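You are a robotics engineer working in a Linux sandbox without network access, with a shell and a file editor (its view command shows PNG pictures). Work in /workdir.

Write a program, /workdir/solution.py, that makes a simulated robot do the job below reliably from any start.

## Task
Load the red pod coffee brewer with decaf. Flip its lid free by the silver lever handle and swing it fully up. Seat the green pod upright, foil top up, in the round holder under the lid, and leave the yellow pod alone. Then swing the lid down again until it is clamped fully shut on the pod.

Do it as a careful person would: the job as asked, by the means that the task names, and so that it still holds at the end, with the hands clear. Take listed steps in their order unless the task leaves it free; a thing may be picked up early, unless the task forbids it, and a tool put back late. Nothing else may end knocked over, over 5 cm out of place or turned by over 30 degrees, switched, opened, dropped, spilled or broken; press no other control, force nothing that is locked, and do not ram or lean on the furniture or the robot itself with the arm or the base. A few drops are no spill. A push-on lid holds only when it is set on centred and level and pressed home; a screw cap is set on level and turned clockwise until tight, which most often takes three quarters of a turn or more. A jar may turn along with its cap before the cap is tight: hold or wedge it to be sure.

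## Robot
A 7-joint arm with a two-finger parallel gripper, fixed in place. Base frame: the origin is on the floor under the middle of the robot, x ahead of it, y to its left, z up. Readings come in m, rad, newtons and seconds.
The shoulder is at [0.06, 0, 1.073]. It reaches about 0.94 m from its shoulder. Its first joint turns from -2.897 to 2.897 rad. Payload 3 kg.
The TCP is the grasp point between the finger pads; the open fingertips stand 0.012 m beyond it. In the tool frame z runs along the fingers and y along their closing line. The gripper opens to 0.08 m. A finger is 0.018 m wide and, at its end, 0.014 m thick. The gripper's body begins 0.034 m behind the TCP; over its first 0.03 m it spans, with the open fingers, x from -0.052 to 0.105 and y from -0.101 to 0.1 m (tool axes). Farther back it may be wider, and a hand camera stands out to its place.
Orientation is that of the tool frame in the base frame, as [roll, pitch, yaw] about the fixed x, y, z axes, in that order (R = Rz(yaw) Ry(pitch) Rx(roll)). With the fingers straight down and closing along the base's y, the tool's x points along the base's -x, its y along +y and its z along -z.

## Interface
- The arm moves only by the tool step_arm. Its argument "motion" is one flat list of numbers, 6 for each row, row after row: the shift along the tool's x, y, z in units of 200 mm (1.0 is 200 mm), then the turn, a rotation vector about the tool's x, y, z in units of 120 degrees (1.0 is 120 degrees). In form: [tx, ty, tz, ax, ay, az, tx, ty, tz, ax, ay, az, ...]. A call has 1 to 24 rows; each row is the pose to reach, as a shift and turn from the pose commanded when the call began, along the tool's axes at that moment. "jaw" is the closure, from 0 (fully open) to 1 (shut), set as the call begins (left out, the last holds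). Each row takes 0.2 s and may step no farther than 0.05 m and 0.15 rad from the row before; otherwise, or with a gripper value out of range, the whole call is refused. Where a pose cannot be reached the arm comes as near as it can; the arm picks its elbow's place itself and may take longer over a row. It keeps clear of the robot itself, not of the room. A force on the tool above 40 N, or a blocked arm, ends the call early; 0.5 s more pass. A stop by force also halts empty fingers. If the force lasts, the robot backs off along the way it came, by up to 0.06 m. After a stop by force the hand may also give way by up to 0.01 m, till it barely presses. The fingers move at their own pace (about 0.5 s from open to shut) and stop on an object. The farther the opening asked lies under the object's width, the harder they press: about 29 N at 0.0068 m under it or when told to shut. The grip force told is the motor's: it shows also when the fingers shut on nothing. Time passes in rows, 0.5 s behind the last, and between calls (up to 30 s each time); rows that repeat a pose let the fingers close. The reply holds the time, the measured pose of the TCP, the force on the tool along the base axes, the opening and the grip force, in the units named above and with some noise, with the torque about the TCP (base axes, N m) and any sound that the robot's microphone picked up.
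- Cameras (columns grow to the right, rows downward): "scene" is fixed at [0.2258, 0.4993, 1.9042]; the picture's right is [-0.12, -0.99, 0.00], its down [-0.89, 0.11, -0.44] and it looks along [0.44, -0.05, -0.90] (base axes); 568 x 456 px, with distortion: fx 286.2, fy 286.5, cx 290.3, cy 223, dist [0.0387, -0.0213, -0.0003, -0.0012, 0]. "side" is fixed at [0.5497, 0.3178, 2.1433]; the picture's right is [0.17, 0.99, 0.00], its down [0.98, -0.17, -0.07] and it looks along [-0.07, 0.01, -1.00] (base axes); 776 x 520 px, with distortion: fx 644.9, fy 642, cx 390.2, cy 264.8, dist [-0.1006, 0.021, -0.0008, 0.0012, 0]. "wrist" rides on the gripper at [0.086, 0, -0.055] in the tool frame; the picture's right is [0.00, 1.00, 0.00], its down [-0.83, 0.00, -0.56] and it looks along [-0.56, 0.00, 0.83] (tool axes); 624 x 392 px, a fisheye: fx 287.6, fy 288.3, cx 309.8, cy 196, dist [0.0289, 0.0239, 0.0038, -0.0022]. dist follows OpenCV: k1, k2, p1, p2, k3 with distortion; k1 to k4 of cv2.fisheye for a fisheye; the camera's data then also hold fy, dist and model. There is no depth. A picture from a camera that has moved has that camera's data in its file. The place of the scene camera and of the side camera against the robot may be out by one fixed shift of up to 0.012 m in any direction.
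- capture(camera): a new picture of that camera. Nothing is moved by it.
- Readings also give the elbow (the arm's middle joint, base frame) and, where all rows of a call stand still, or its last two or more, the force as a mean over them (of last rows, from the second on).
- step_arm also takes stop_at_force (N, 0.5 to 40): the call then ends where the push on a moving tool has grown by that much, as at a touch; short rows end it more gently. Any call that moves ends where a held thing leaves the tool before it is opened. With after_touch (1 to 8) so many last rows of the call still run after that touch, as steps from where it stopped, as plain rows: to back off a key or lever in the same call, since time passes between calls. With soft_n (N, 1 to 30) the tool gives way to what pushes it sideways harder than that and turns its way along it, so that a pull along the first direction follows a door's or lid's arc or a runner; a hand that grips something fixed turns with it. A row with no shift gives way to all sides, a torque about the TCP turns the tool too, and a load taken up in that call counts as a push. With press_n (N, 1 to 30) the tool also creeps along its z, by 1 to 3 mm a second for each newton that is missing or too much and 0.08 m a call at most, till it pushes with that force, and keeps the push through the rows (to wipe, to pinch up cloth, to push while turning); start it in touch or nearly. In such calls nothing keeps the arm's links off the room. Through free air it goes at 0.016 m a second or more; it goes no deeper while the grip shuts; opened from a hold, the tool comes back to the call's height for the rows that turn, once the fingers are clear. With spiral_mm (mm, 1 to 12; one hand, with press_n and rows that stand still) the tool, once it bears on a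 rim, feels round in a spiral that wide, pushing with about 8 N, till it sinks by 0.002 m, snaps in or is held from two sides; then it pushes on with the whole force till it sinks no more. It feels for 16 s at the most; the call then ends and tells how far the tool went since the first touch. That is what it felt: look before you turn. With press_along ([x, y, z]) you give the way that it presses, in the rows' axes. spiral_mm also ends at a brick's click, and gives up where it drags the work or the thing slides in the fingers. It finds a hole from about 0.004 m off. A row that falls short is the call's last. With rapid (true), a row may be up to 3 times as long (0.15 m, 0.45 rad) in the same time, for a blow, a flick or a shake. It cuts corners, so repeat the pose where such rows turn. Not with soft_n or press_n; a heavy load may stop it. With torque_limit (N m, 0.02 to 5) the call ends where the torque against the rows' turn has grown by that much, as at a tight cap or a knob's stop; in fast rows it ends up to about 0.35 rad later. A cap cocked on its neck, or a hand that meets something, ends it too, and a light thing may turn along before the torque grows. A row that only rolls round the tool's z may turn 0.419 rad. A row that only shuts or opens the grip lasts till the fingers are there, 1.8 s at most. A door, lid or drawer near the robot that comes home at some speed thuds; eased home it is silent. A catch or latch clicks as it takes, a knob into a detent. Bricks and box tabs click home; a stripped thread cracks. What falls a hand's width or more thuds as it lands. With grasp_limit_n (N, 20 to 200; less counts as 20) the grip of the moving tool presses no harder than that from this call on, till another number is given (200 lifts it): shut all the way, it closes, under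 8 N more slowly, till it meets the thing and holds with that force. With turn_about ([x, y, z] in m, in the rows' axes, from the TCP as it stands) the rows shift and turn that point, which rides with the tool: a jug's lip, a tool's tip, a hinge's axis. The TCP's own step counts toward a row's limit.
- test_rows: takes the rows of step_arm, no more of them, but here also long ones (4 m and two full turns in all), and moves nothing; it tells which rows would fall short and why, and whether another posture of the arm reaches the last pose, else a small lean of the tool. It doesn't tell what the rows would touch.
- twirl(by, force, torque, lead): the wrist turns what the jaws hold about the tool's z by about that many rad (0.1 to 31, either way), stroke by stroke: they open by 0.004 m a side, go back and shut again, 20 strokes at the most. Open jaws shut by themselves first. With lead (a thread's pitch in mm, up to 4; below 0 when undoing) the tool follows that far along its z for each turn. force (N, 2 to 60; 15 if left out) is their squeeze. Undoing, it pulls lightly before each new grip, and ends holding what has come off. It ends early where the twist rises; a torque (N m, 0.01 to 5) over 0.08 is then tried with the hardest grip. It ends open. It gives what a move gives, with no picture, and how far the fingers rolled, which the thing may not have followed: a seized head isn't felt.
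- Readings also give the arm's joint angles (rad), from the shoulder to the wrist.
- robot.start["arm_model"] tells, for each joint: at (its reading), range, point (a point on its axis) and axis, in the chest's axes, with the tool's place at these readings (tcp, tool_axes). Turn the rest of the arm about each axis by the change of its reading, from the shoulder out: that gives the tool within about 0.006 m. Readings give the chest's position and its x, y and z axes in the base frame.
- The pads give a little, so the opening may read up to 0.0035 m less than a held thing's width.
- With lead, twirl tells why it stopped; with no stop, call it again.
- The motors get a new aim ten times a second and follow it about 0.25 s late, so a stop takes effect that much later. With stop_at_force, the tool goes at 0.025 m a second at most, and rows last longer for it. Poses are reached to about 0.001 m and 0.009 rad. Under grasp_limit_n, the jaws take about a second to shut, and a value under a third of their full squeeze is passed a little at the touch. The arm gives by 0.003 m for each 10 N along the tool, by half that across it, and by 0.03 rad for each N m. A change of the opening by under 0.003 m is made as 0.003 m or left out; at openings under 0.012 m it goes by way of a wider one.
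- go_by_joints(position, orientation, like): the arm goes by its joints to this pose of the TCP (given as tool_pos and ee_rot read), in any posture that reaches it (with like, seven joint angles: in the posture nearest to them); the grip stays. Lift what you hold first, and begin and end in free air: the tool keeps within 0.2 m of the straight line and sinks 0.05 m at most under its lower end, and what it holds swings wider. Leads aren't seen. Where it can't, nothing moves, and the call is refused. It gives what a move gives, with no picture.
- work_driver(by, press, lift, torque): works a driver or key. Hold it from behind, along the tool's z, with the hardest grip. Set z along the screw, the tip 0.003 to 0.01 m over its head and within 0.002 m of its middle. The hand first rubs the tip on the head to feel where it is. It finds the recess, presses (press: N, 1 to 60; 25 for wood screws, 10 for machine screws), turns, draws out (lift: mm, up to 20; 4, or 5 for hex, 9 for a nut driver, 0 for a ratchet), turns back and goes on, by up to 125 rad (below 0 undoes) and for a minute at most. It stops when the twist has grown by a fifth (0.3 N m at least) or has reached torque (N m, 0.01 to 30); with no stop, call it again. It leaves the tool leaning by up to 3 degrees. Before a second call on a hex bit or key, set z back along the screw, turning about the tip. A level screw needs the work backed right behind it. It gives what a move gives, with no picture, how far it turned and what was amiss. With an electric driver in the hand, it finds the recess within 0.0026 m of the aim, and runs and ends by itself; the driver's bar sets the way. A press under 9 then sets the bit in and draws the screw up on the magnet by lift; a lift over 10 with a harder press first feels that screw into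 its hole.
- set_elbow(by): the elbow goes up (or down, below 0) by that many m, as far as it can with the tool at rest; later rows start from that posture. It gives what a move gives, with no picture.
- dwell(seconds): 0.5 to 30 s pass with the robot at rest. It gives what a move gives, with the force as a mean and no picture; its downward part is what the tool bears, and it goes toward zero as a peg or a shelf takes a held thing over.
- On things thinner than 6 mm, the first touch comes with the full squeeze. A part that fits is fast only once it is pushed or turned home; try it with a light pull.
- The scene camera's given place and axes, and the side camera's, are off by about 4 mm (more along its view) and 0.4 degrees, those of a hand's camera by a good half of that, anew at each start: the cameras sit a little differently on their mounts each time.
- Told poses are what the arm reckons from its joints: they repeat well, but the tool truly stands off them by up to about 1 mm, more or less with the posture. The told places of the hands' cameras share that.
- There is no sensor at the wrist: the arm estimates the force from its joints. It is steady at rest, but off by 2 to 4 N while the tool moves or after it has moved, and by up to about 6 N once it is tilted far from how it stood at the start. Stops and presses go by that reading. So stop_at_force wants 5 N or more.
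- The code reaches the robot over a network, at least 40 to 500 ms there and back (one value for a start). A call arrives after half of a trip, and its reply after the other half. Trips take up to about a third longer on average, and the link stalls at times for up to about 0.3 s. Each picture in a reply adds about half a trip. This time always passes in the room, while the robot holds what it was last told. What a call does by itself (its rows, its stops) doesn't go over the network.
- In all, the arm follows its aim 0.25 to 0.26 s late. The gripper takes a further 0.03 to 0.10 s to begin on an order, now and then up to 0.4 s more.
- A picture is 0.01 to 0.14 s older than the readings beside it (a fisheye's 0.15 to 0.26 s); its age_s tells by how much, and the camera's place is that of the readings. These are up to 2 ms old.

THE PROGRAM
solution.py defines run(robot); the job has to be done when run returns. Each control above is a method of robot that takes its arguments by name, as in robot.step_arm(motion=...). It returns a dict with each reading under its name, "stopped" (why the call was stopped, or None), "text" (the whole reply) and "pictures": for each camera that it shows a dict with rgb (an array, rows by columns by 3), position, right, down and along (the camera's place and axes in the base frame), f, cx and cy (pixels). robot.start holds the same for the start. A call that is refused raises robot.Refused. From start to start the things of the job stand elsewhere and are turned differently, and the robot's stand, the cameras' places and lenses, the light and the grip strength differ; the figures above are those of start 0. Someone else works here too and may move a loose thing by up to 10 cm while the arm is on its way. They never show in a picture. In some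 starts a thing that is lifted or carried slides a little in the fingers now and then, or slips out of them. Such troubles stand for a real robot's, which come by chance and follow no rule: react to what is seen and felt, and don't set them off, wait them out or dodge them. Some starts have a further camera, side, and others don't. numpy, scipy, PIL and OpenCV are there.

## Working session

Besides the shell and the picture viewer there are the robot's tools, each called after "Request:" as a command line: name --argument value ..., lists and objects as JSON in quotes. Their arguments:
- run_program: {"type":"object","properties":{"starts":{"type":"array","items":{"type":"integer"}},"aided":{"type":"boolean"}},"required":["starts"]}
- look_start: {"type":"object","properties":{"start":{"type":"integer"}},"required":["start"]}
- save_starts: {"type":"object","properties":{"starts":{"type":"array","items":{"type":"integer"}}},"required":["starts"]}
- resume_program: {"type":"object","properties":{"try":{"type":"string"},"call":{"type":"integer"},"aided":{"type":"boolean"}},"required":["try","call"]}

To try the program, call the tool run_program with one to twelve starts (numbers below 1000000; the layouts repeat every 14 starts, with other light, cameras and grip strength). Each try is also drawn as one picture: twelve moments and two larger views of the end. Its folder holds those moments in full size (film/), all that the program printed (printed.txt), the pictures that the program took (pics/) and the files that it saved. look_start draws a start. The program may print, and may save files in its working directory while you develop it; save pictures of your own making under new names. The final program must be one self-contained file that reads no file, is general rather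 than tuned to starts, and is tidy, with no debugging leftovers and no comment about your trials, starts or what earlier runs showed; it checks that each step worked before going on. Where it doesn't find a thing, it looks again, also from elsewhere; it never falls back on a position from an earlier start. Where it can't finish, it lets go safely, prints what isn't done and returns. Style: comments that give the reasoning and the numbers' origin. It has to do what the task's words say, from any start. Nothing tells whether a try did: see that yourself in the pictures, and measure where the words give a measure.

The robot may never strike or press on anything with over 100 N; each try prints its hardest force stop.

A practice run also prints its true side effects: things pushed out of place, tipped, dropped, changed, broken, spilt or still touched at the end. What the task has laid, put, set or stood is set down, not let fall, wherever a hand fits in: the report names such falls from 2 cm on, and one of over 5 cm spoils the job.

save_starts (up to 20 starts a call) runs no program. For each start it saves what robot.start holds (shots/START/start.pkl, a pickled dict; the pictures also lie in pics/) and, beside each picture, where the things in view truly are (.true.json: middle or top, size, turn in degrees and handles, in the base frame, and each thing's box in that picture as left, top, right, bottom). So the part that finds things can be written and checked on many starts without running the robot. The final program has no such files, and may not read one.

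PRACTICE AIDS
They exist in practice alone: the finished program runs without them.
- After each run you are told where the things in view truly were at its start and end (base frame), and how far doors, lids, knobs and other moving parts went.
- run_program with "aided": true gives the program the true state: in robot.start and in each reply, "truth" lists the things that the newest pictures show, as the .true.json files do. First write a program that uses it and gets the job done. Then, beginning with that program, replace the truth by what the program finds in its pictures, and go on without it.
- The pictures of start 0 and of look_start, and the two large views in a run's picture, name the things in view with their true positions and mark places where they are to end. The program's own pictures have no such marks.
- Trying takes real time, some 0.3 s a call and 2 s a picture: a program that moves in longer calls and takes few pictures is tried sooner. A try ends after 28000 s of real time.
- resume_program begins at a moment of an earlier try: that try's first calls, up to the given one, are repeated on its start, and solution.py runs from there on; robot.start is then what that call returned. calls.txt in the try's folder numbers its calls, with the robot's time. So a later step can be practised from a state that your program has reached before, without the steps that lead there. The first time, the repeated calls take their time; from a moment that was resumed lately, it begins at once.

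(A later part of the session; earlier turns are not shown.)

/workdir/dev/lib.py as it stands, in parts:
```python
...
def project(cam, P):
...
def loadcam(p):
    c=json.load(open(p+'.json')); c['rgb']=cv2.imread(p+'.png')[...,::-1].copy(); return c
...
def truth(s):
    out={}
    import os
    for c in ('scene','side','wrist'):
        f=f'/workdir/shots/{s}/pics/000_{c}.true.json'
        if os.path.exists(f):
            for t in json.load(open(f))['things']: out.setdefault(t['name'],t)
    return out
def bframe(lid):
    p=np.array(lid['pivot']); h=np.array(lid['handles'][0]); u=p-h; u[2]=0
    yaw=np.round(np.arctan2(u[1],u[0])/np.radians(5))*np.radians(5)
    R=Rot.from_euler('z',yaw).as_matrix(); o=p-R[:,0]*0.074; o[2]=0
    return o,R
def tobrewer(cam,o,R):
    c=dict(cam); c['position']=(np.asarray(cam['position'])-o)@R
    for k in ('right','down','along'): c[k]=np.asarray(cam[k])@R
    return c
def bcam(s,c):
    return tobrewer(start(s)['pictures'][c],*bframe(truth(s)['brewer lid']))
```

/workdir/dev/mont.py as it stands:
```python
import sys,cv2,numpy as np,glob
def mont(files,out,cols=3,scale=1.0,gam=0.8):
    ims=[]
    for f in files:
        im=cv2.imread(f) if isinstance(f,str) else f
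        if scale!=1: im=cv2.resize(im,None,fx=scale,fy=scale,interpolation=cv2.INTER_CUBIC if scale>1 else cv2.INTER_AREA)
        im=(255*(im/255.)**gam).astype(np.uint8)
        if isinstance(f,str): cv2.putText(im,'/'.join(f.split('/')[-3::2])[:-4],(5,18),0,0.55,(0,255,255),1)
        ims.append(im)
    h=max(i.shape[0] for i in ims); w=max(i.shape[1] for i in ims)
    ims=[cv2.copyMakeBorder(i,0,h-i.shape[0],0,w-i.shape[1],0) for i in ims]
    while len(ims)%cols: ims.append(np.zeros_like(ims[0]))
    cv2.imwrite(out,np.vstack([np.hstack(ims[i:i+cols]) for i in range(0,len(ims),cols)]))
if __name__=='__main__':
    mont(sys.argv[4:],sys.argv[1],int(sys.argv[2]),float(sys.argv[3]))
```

```bash
cd /workdir; for s in 1 2; do echo == $s; awk '/^pod/{f=1} f' runs/005_start$s/printed.txt | grep -v "   lid" | sed -e 's/q \[[^]]*\] elb \[[^]]*\]//' -e "s/'mean force[^']*'//" -e "s/'stops so far[^']*'//" -e 's/z \[[^]]*\]//' | cut -c1-200 | head -46; done
```

```text
== 1
pod [-0.2916  0.1577  0.92  ] {'name': 'decaf pod', 'centre': [0.383, 0.288, 0.92], 'size': [0.047, 0.047, 0.041], 'yaw': 47.0, 'tilt': 0, 'foot_top_z': [0.9, 0.941]}
 t=44.6 p [-0.3225  0.1587  1.0078]  F [-0.6  1.3 -0.4] w 0.0797 0.2  | None | [] []
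pod [-0.2364  0.2199  0.92  ]
 t=48.0 p [-0.2319  0.2329  0.9546]  F [ 0.4 -1.1  1.9] w 0.0794 0.2  | stopped in row 12: the force on the tool passed its limit at 58 N (the readings are from after the stop); the commanded pose is 
   pod [-0.2364  0.2199  0.92  ] 0
jaw t=52.3 p [-0.2315  0.2232  0.9544]  F [0.3 1.7 0.4] w 0.0446 20.5  | None | [, ] []
   pod [-0.2378  0.2227  0.921 ] 0
 t=54.0 p [-0.2369  0.22    0.9769]  F [ 0.4  1.3 -0.3] w 0.0238 0.0  | stopped in row 2: the held thing left the tool; the commanded pose is now the measured one | [, 'stopped in row 2: the held thin
   pod [-0.2407  0.2227  0.92  ] 0
 t=57.7 p [-0.2005  0.0495  1.2798]  F [ 0.4  1.7 -0.7] w 0.0 33.6  | None | [] []
   pod [-0.2407  0.2227  0.92  ] 0
jaw t=60.3 p [-0.2004  0.0496  1.2797]  F [-1.1  1.8 -0.8] w 0.0799 0.1  | None | [, ] []
 t=62.2 p [-0.2501  0.1203  1.2507]  F [-1.  -0.1 -0.5] w 0.0799 0.0  | None | [, ] []
pod [-0.2407  0.2227  0.92  ] {'name': 'decaf pod', 'centre': [0.373, 0.37, 0.92], 'size': [0.047, 0.047, 0.041], 'yaw': 24.0, 'tilt': 0, 'foot_top_z': [0.9, 0.941]}
 t=65.8 p [-0.2703  0.2225  1.007 ]  F [-0.3  1.1  0.9] w 0.0799 0.1  | None | [, ] []
pod [-0.2407  0.2227  0.92  ]
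 t=68.7 p [-0.2402  0.2225  0.9374]  F [0.2 1.3 1. ] w 0.0799 0.1  | None | [, ] []
   pod [-0.2407  0.2227  0.92  ] 0
jaw t=72.9 p [-0.2402  0.2223  0.9374]  F [0.8 1.1 1.3] w 0.0458 17.5  | None | [, ] []
   pod [-0.2407  0.2227  0.921 ] 0
 t=74.6 p [-0.2415  0.2233  0.9773]  F [-0.2  1.9 -1.7] w 0.0458 16.6  | None | [] []
   pod [-0.2414  0.2234  0.961 ] 0
 t=78.2 p [-0.1989  0.0506  1.2812]  F [ 1.1  0.6 -0.5] w 0.0458 16.9  | None | [] []
   pod [-0.1989  0.0509  1.264 ] 1
 t=81.1 p [-0.0002  0.0011  1.2689]  F [ 0.5  1.6 -0.2] w 0.0456 21.3  | None | [, ] []
   pod [-0.0017  0.0021  1.252 ] 2
 t=83.5 p [ 0.0007 -0.0003  1.2283]  F [0.5 1.6 2.2] w 0.0454 17.6  | None | [, ] []
   pod [0.0005 0.0028 1.204 ] 8
 t=85.3 p [-0.      0.0001  1.2285]  F [0.6 2.7 2.5] w 0.0454 17.7  | stopped in row 4: the force on the tool changed by as much as was asked; the commanded pose now lies on the row's line, as far alo
   pod [0.0005 0.0028 1.204 ] 8
jaw t=87.4 p [ 0.     -0.0001  1.2285]  F [0.8 2.3 1.8] w 0.0624 0.1  | None | [, ] []
   pod [0.0005 0.0042 1.201 ] 0
 t=89.2 p [-0.0097  0.0001  1.2599]  F [ 1.1 -0.1 -0.8] w 0.0624 0.0  | None | [] []
   pod [0.0005 0.0042 1.201 ] 0
 t=91.2 p [-0.0397 -0.0004  1.3298]  F [-0.5  0.6  0. ] w 0.0624 0.0  | None | [, ] []
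   pod [0.0005 0.0042 1.201 ] 0
 t=96.0 p [0.021  0.0004 1.4143]  F [ 1.8  0.8 -0.4] w 0.0235 0.1  | None | [] []
   pod [0.0005 0.0042 1.201 ] 0
 t=99.0 p [0.0595 0.0009 1.3868]  F [-0.1  1.5  1.6] w 0.0233 0.1  | None | [] []
jaw t=101.5 p [0.0594 0.0008 1.3864]  F [0.3 0.4 1.3] w 0.0115 17.8  | None | [, ] []
close t=106.8 p [-0.0874  0.0001  1.235 ]  F [0.1 3.4 2.1] w 0.0115 22.1  | None | [, ] []
   pod [0.0005 0.0042 1.201 ] 0
al8 t=109.0 p [-0.0871  0.0003  1.2239]  F [0.9 3.9 0.9] w 0.0115 22.1  | None | [, ] []
al6 t=110.5 p [-0.0869  0.0001  1.2184]  F [3.  4.  1.6] w 0.0115 22.5  | None | [, ] []
al4 t=112.2 p [-0.0864  0.0001  1.2124]  F [4.1 4.1 2.1] w 0.0115 21.9  | None | [, ] []
al2 t=113.7 p [-0.0862  0.0001  1.2064]  F [4.7 2.1 2.1] w 0.0115 21.7  | None | [, ] []
== 2
pod [-0.049  0.216  0.92 ] {'name': 'decaf pod', 'centre': [0.059, 0.567, 0.92], 'size': [0.047, 0.047, 0.041], 'yaw': -147.0, 'tilt': 0, 'foot_top_z': [0.9, 0.941]}
 t=42.7 p [-0.0782  0.2161  1.0077]  F [-0.2 -1.2  0.7] w 0.0795 0.1  | None | [] []
pod [-0.049  0.216  0.92 ]
 t=45.3 p [-0.0495  0.2151  0.9375]  F [ 0.1 -1.6 -1.7] w 0.0795 0.2  | None | [] []
   pod [-0.091  0.277  0.92 ] 0
jaw t=47.8 p [-0.0495  0.215   0.9375]  F [ 0.1 -1.6 -1.6] w 0.0 16.2  | None | [] []
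   pod [-0.091  0.277  0.92 ] 0
 t=49.1 p [-0.0485  0.2158  0.9778]  F [ 0.5 -1.1  0.3] w 0.0 16.1  | None | [] []
   pod [-0.091  0.277  0.92 ] 0
 t=53.1 p [-0.2003  0.0505  1.2807]  F [ 0.9 -1.8 -1.2] w 0.0 16.3  | None | [] []
   pod [-0.091  0.277  0.92 ] 0
jaw t=55.0 p [-0.2003  0.0509  1.2805]  F [ 0.7 -1.5 -1.1] w 0.08 0.1  | None | [] []
 t=56.8 p [-0.2498  0.1199  1.25  ]  F [ 0.7 -0.3  0.2] w 0.08 0.0  | None | [] []
pod [-0.091  0.277  0.92 ] {'name': 'decaf pod', 'centre': [-0.002, 0.525, 0.92], 'size': [0.047, 0.047, 0.041], 'yaw': -137.0, 'tilt': 0, 'foot_top_z': [0.9, 0.941]}
 t=59.9 p [-0.1208  0.2788  1.0077]  F [-2.  -2.8  1.5] w 0.08 0.1  | None | [] []
pod [-0.091  0.277  0.92 ]
 t=62.4 p [-0.091   0.2761  0.9375]  F [-0.6 -1.  -0.6] w 0.08 0.0  | None | [] []
   pod [-0.091  0.277  0.92 ] 0
jaw t=64.9 p [-0.0911  0.2762  0.9376]  F [-0.4 -1.  -0.2] w 0.0456 21.0  | None | [] []
   pod [-0.091  0.277  0.921] 0
 t=66.5 p [-0.092   0.2773  0.9773]  F [ 0.1 -0.9  0.7] w 0.0456 21.5  | None | [] []
   pod [-0.091  0.278  0.96 ] 0
 t=70.5 p [-0.1983  0.0497  1.2796]  F [-0.3 -2.2 -0.7] w 0.0456 20.5  | None | [] []
   pod [-0.197  0.051  1.263] 1
 t=73.0 p [-0.      0.0002  1.2708]  F [ 0.5 -0.8  0.2] w 0.0456 21.0  | None | [] []
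   pod [0.001 0.001 1.254] 1
 t=75.1 p [-0.0002  0.0004  1.2282]  F [-0.8 -0.3  1.4] w 0.0456 21.1  | None | [] []
   pod [0.001 0.001 1.211] 1
 t=77.6 p [-0.0002  0.0002  1.2186]  F [-0.9 -0.6  1.2] w 0.0456 20.9  | stopped in row 9: the force on the tool changed by as much as was asked; the commanded pose now lies on the row's line, as far 
   pod [0.001 0.001 1.202] 1
jaw t=79.3 p [-0.0002  0.0002  1.2187]  F [-1.  -0.7  0.7] w 0.0616 0.0  | None | [] []
   pod [0.001 0.002 1.201] 0
 t=81.1 p [-0.0094 -0.0006  1.2605]  F [ 1.6 -0.8  0.7] w 0.0616 0.0  | None | [] []
   pod [0.001 0.002 1.201] 0
 t=82.7 p [-0.0399  0.0005  1.329 ]  F [ 1.4 -0.7  1.2] w 0.0616 0.1  | None | [] []
   pod [0.001 0.002 1.201] 0
 t=87.8 p [0.0207 0.0012 1.4145]  F [-0.2 -0.8  1.8] w 0.0236 0.0  | None | [] []
   pod [0.001 0.002 1.201] 0
 t=91.2 p [ 0.0607 -0.0008  1.3876]  F [ 0.6 -2.2  1.8] w 0.0236 0.1  | None | [] []
jaw t=93.9 p [ 0.0604 -0.0009  1.3862]  F [-2.9 -0.9 -0.6] w 0.0117 20.9  | None | [] []
close t=99.1 p [-0.0875 -0.0003  1.2362]  F [-0.4 -3.3  2.1] w 0.0115 21.0  | None | [] []
   pod [0.001 0.002 1.201] 0
al8 t=101.2 p [-0.0875 -0.0005  1.2239]  F [-0.2 -3.7  0.7] w 0.0115 20.8  | None | [] []
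al6 t=102.6 p [-0.0872 -0.0003  1.2183]  F [-1.5 -5.   1.3] w 0.0115 20.8  | None | [] []
al4 t=104.0 p [-0.0869 -0.0002  1.2128]  F [-2.1 -5.1  2.3] w 0.0115 21.2  | None | [] []
al2 t=105.4 p [-0.0861 -0.0003  1.2065]  F [-0.7 -5.5  1.4] w 0.0115 20.5  | None | [] []
```

```bash
cd /workdir; ls runs/005_start1/pics/*wrist.png | tr '\n' ' ' | sed 's/runs.005_start1.pics.//g'; python3 dev/mont.py /tmp/a.png 3 1 $(ls runs/005_start1/pics/*wrist.png | sed -n '9,12p;15,26p')
```

```text
000_wrist.png 002_wrist.png 005_wrist.png 007_wrist.png 011_wrist.png 013_wrist.png 020_wrist.png 025_wrist.png 028_wrist.png 031_wrist.png 034_wrist.png 036_wrist.png 039_wrist.png 041_wrist.png 045_wrist.png 048_wrist.png 051_wrist.png 053_wrist.png 056_wrist.png 058_wrist.png 061_wrist.png 063_wrist.png 065_wrist.png 068_wrist.png 070_wrist.png 072_wrist.png 075_wrist.png 080_wrist.png 090_wrist.png 094_wrist.png 
```

View /tmp/a.png

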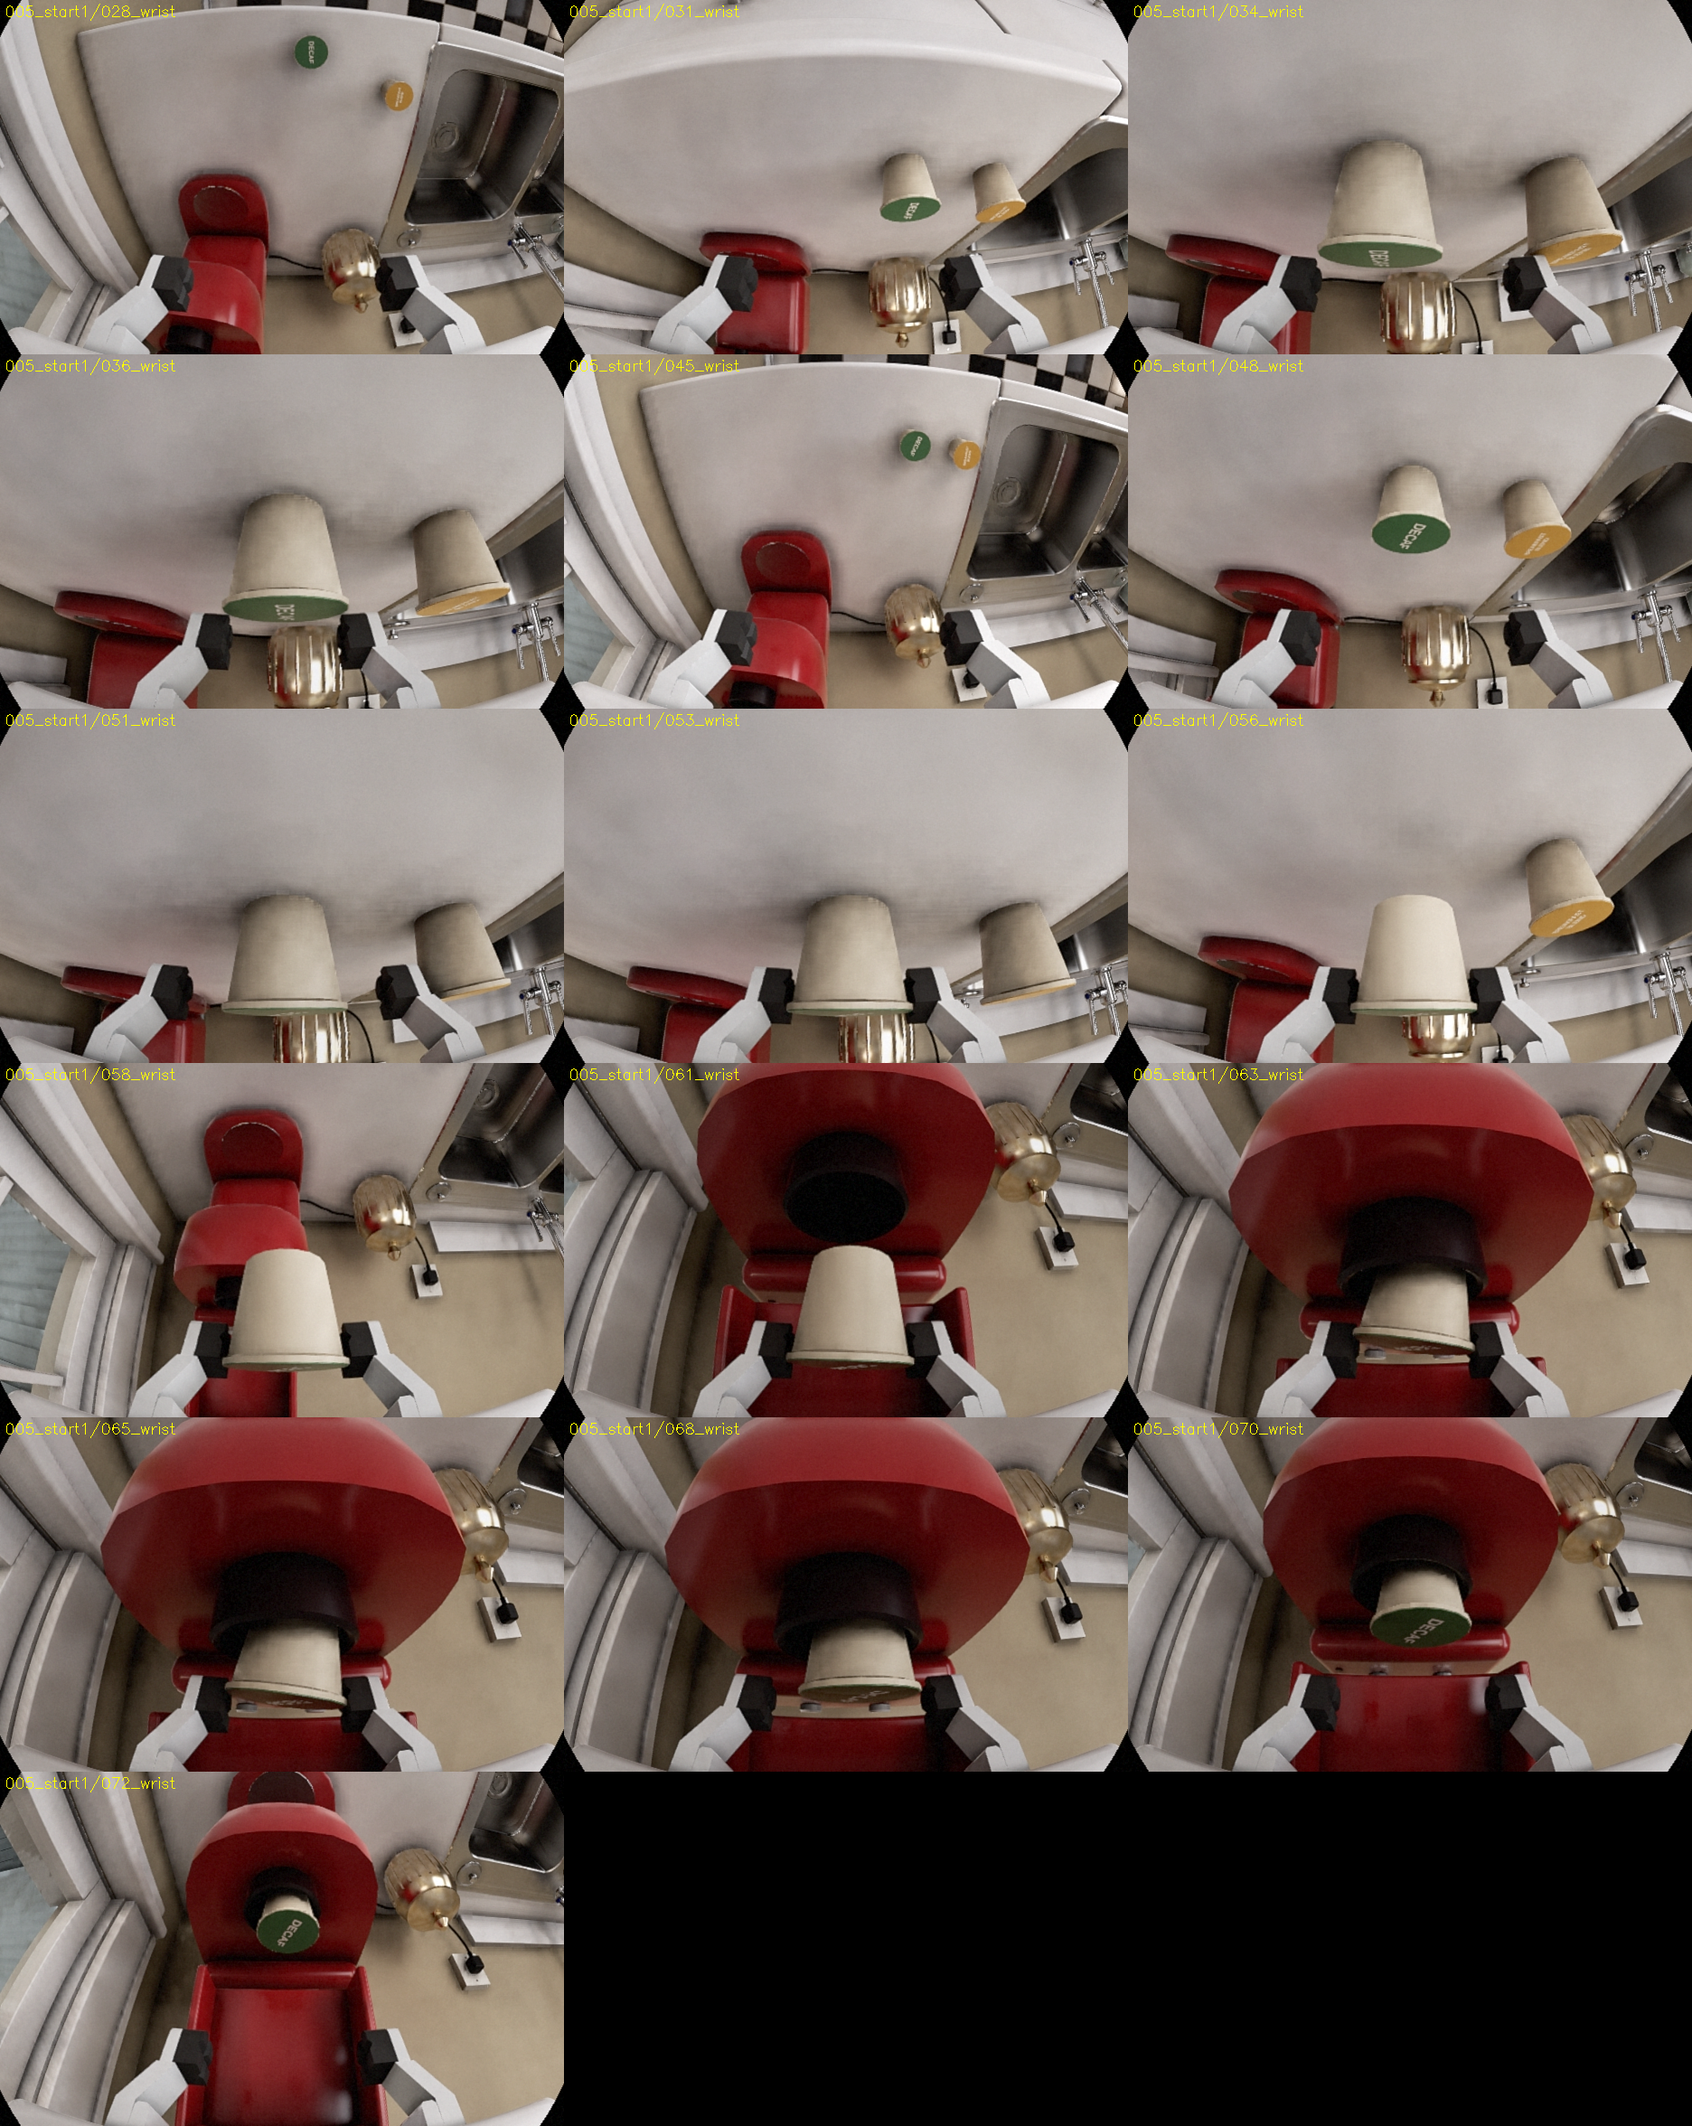

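```bash
cd /workdir; cat > dev/carve.py <<'EOF'
import sys,glob; sys.path.insert(0,'dev')
from lib import *
def red(rgb):
    f=cv2.GaussianBlur(rgb.astype(np.float32),(0,0),0.8); return (f[...,0]+f[...,2]-2*f[...,1])/(f.sum(2)+20)
cams=[]
for s in range(34):
    for c in ('scene','side','wrist'): cams.append(bcam(s,c))
o,R=bframe(truth(4)['brewer lid'])
for k in (2,4,7,9,11,14,24): cams+= [tobrewer(loadcam(f'runs/003_start4/pics/{k:03d}_wrist'),o,R)]*3
g=0.004
U,V,Z=np.meshgrid(np.arange(-0.12,0.28,g),np.arange(-0.12,0.121,g),np.arange(0.89,1.25,g),indexing='ij')
P=np.stack([U,V,Z],-1).reshape(-1,3); bad=np.zeros(len(P)); n=np.zeros(len(P))
for c in cams:
    m=(red(c['rgb'])>0.17).astype(np.uint8)
    m=cv2.morphologyEx(m,cv2.MORPH_CLOSE,np.ones((5,5)))
    px=np.round(project(c,P)).astype(int); h,w=m.shape
    if c['model']=='fisheye': h=265
    ok=(px[:,0]>=0)&(px[:,0]<w)&(px[:,1]>=0)&(px[:,1]<h)
    n+=ok; bad[ok]+=1-m[px[ok,1],px[ok,0]]
f=(1-bad/np.maximum(n,1)).reshape(U.shape)
import matplotlib; matplotlib.use('Agg'); import matplotlib.pyplot as plt
fig,ax=plt.subplots(3,3,figsize=(18,13)); ax=ax.ravel()
ax[0].imshow(f[:,30].T,origin='lower',extent=(-.122,.278,.888,1.248),vmin=.6); ax[0].grid()
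ax[1].imshow(f[:,42].T,origin='lower',extent=(-.122,.278,.888,1.248),vmin=.6); ax[1].grid()
ax[2].imshow(f[55].T,origin='lower',extent=(-.122,.122,.888,1.248),vmin=.6); ax[2].grid()
for a,z in zip(ax[3:],(0.91,0.98,1.07,1.12,1.17,1.206)):
    a.imshow(f[:,:,int(round((z-.89)/g))].T,origin='lower',extent=(-.122,.278,-.122,.122),vmin=.6); a.set_title(z); a.grid()
plt.tight_layout(); plt.savefig('/tmp/a.png',dpi=90)
EOF
python3 dev/carve.py
```

```text
Traceback (most recent call last):
  File "/workdir/dev/carve.py", line 21, in <module>
    import matplotlib; matplotlib.use('Agg'); import matplotlib.pyplot as plt
    ^^^^^^^^^^^^^^^^^
ModuleNotFoundError: No module named 'matplotlib'
```

View /tmp/a.png

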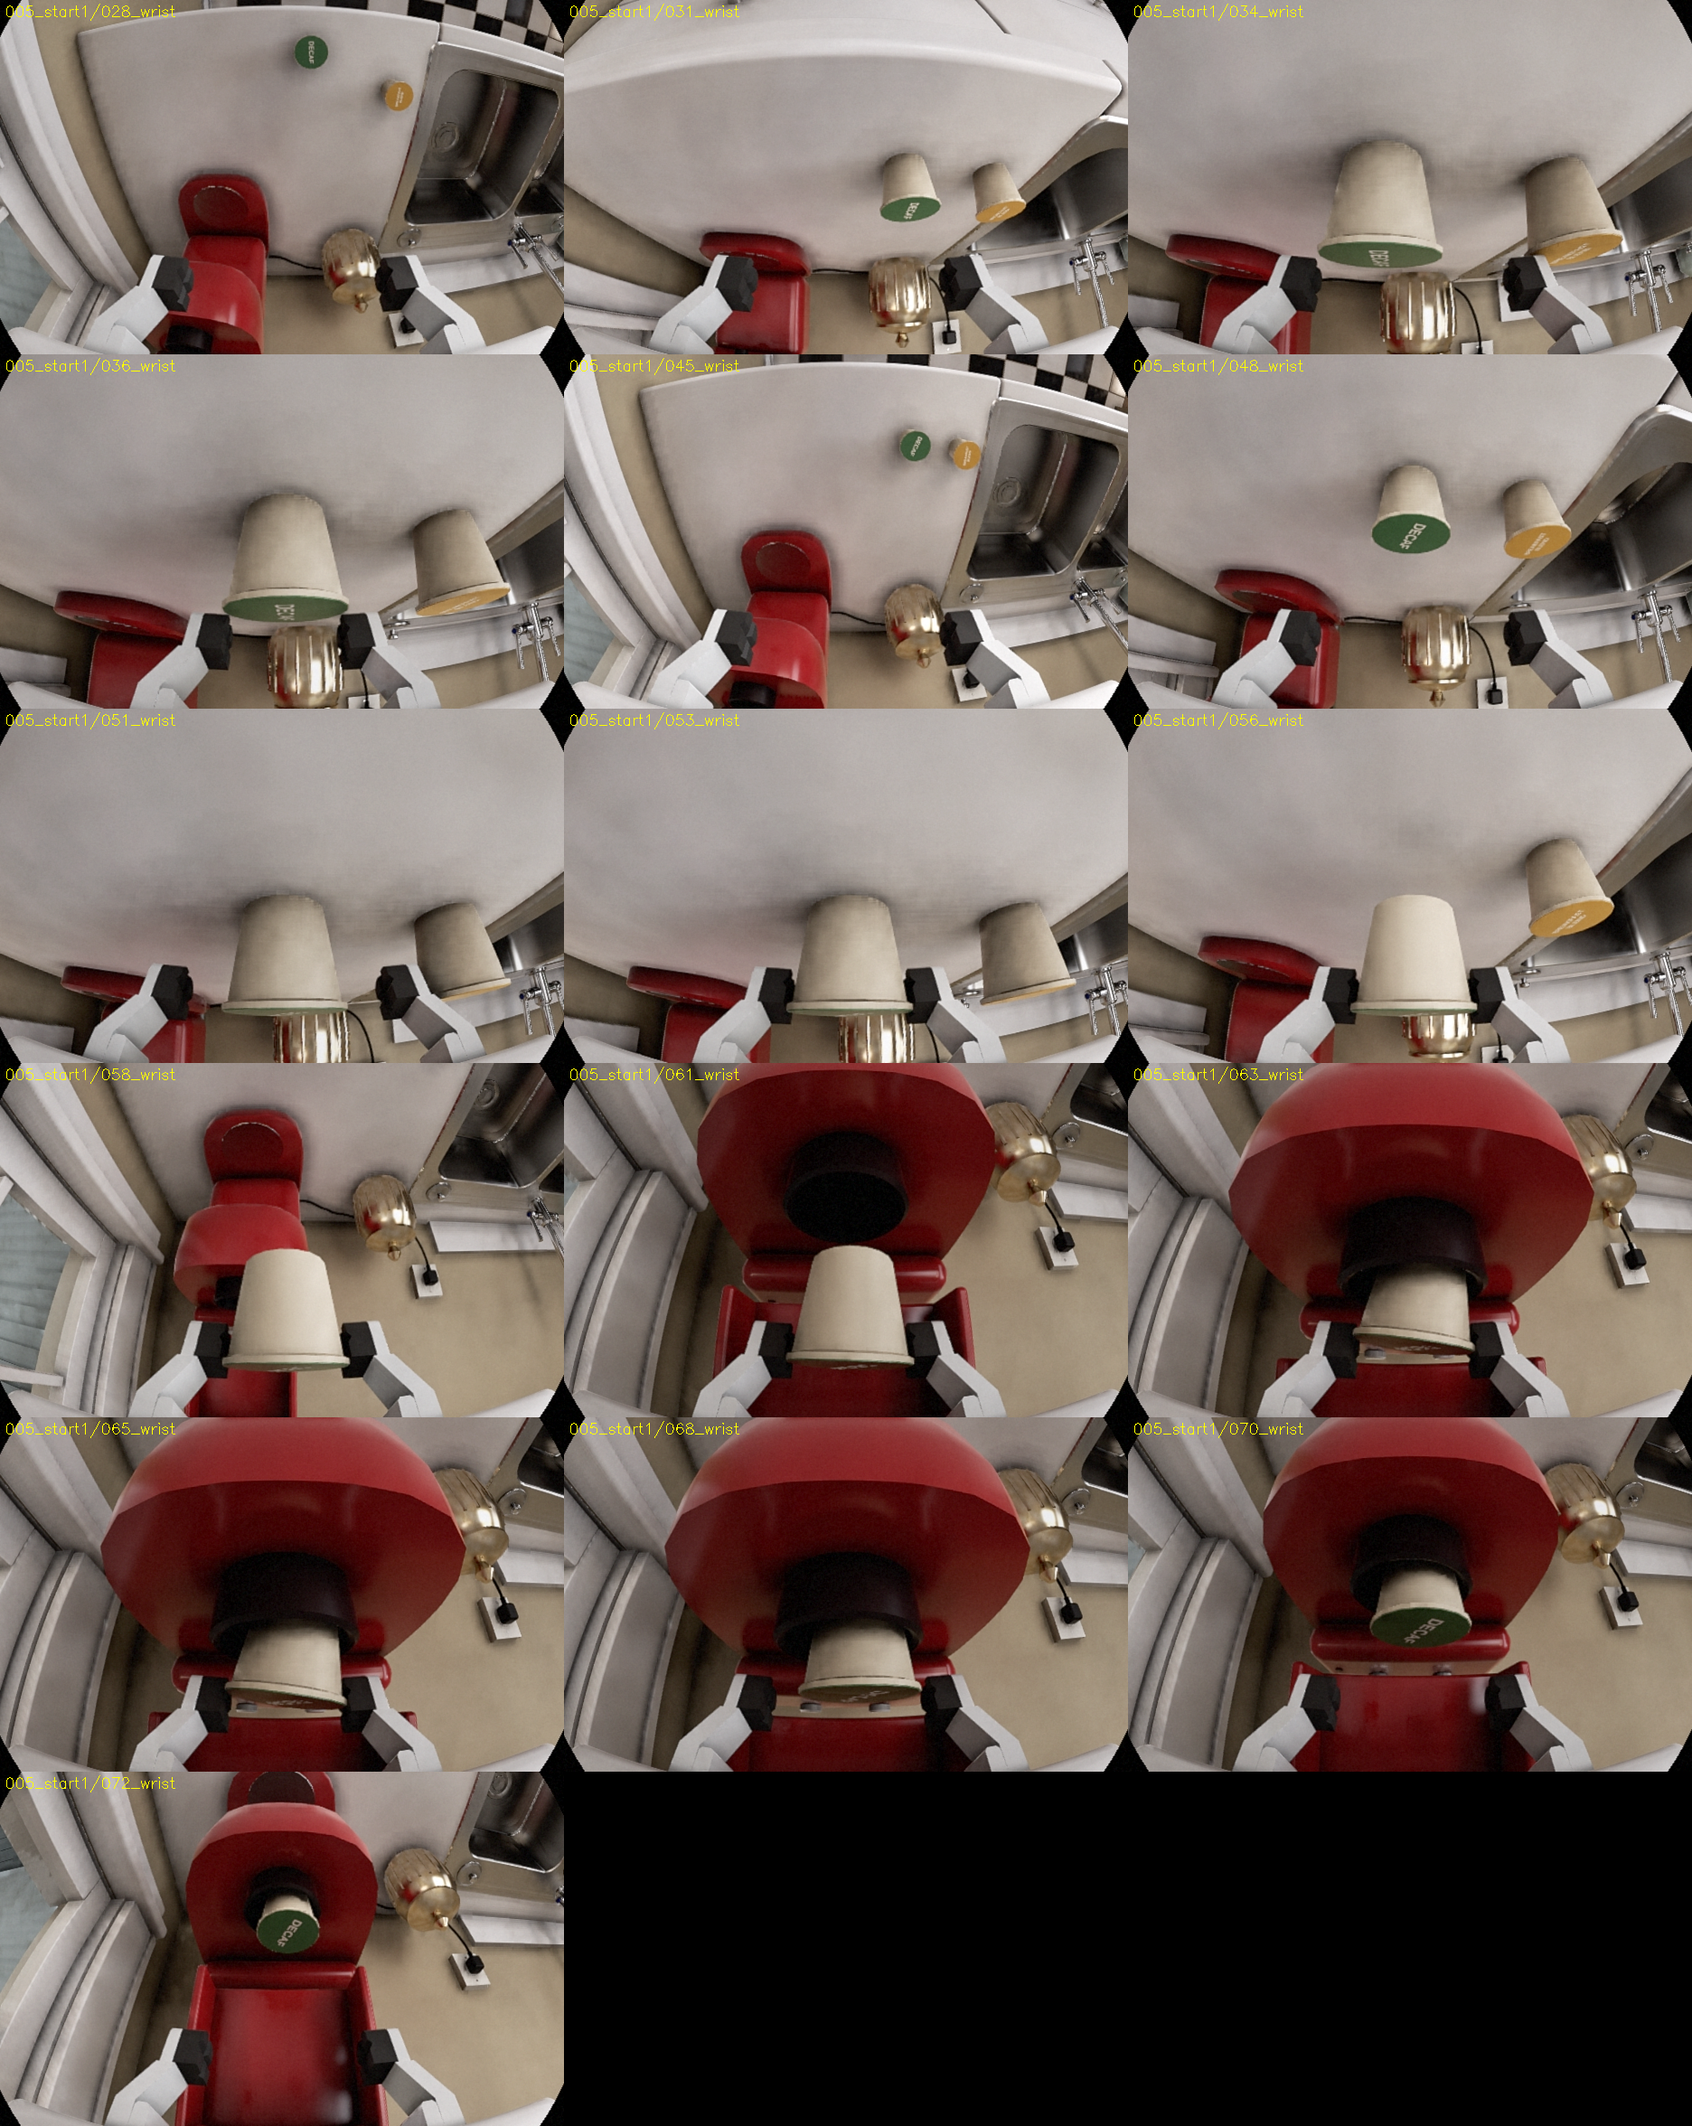

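```bash
cd /workdir; cat > dev/shape.py <<'EOF'
import sys,glob; sys.path.insert(0,'dev')
from lib import *
from mont import mont
np.set_printoptions(precision=3,suppress=True,linewidth=200)
def red(rgb):
    f=cv2.GaussianBlur(rgb.astype(np.float32),(0,0),0.8); return (f[...,0]+f[...,2]-2*f[...,1])/(f.sum(2)+20)
cams=[]
for s in range(0,34):
    for c in ('scene','side','wrist'):
        if (s+len(c))%2==0 or s in (5,19,7,21): cams.append(bcam(s,c))
for run,s,ks in (('003_start4',4,(2,4,7,9,11,14,24)),('005_start1',1,(2,5,7,11)),('005_start2',2,(2,5,7,11))):
    o,R=bframe(truth(s)['brewer lid'])
    for k in ks:
        try: cams.append(tobrewer(loadcam(f'runs/{run}/pics/{k:03d}_wrist'),o,R))
        except Exception as e: pass
def ring(u0,u1,hw,z,n):
    t=np.linspace(0,2*np.pi,24,endpoint=False); c,s=np.cos(t),np.sin(t)
    return np.stack([(u0+u1)/2+(u1-u0)/2*np.sign(c)*abs(c)**(2/n),hw*np.sign(s)*abs(s)**(2/n),0*t+z+0.9],1)
x0=np.array([-0.075,0.19,0.072,0.025, 0.04,0.17,0.06, -0.045,0.17,0.065,0.19, -0.06,0.17,0.08,0.276, 0.076,0.17,0.074,0.312, -0.055,0.07,0.068,0.326])
def solids(x):
    return [np.r_[ring(*x[0:3],0,3.5),ring(*x[0:4],3.5)],np.r_[ring(*x[4:7],0.02,5),ring(*x[4:7],0.2,5)],np.r_[ring(*x[7:11],3.5),ring(*x[11:15],3.5)],np.r_[ring(*x[15:18],0.29,10),ring(*x[15:19],10)],np.r_[ring(*x[19:22],0.28,40),ring(*x[19:23],40)]]
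def draw(c,S,shape):
    m=np.zeros(shape,np.uint8)
    for s in S: cv2.fillConvexPoly(m,cv2.convexHull(np.round(project(c,s)*16).astype(np.int32)),1,shift=4)
    return m
for c in cams:
    m=(red(c['rgb'])>0.2).astype(np.uint8)
    near=cv2.dilate(draw(c,solids(x0),m.shape),np.ones((31,31)))
    if c['model']=='fisheye': near[268:]=0
    c['m']=m; c['near']=near; c['area']=max(2000,(m*near).sum())
def cost(x):
    S=solids(x); return np.mean([np.count_nonzero((draw(c,S,c['m'].shape)!=c['m'])&(c['near']>0))/c['area'] for c in cams])
x=x0.copy(); best=cost(x); print(len(cams),best)
for st in (0.008,0.004,0.004,0.002):
    for i in range(19):
        for sg in (1,-1):
            while True:
                y=x.copy(); y[i]+=sg*st; e=cost(y)
                if e<best-1e-5: x,best=y,e
                else: break
    print(best,x)
ims=[]
for c in cams[::3][:24]:
    im=c['rgb'][...,::-1].copy(); S=solids(x)
    for s in S: cv2.polylines(im,[cv2.convexHull(np.round(project(c,s)*16).astype(np.int32))],True,(0,255,0),1,shift=4)
    p=project(c,np.vstack(S)); ctr=(p.max(0)+p.min(0))/2; k=300/(p.max(0)-p.min(0)).max()/1.2
    ims.append(cv2.warpAffine(im,np.array([[k,0,150-k*ctr[0]],[0,k,150-k*ctr[1]]]),(300,300)))
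mont(ims,'/tmp/c.png',6)
EOF
time python3 dev/shape.py
```

```text
70 0.22052266080725888
0.15800264646748222 [-0.067  0.254  0.088  0.033  0.064  0.21   0.084 -0.053  0.082  0.073  0.198 -0.06   0.194  0.088  0.284  0.084  0.17   0.082  0.304 -0.055  0.07   0.068  0.326]
0.14697370883840938 [-0.067  0.19   0.088  0.025  0.04   0.182  0.084 -0.053  0.082  0.073  0.198 -0.052  0.194  0.088  0.28   0.076  0.174  0.086  0.3   -0.055  0.07   0.068  0.326]
0.14613512163526526 [-0.067  0.186  0.088  0.025  0.044  0.182  0.084 -0.053  0.078  0.073  0.198 -0.056  0.194  0.088  0.28   0.076  0.178  0.086  0.3   -0.055  0.07   0.068  0.326]
0.14565916640893561 [-0.067  0.186  0.088  0.025  0.046  0.182  0.082 -0.051  0.078  0.077  0.198 -0.054  0.194  0.088  0.28   0.078  0.178  0.086  0.3   -0.055  0.07   0.068  0.326]
real	0m7.454s
user	0m6.968s
sys	0m0.176s
```

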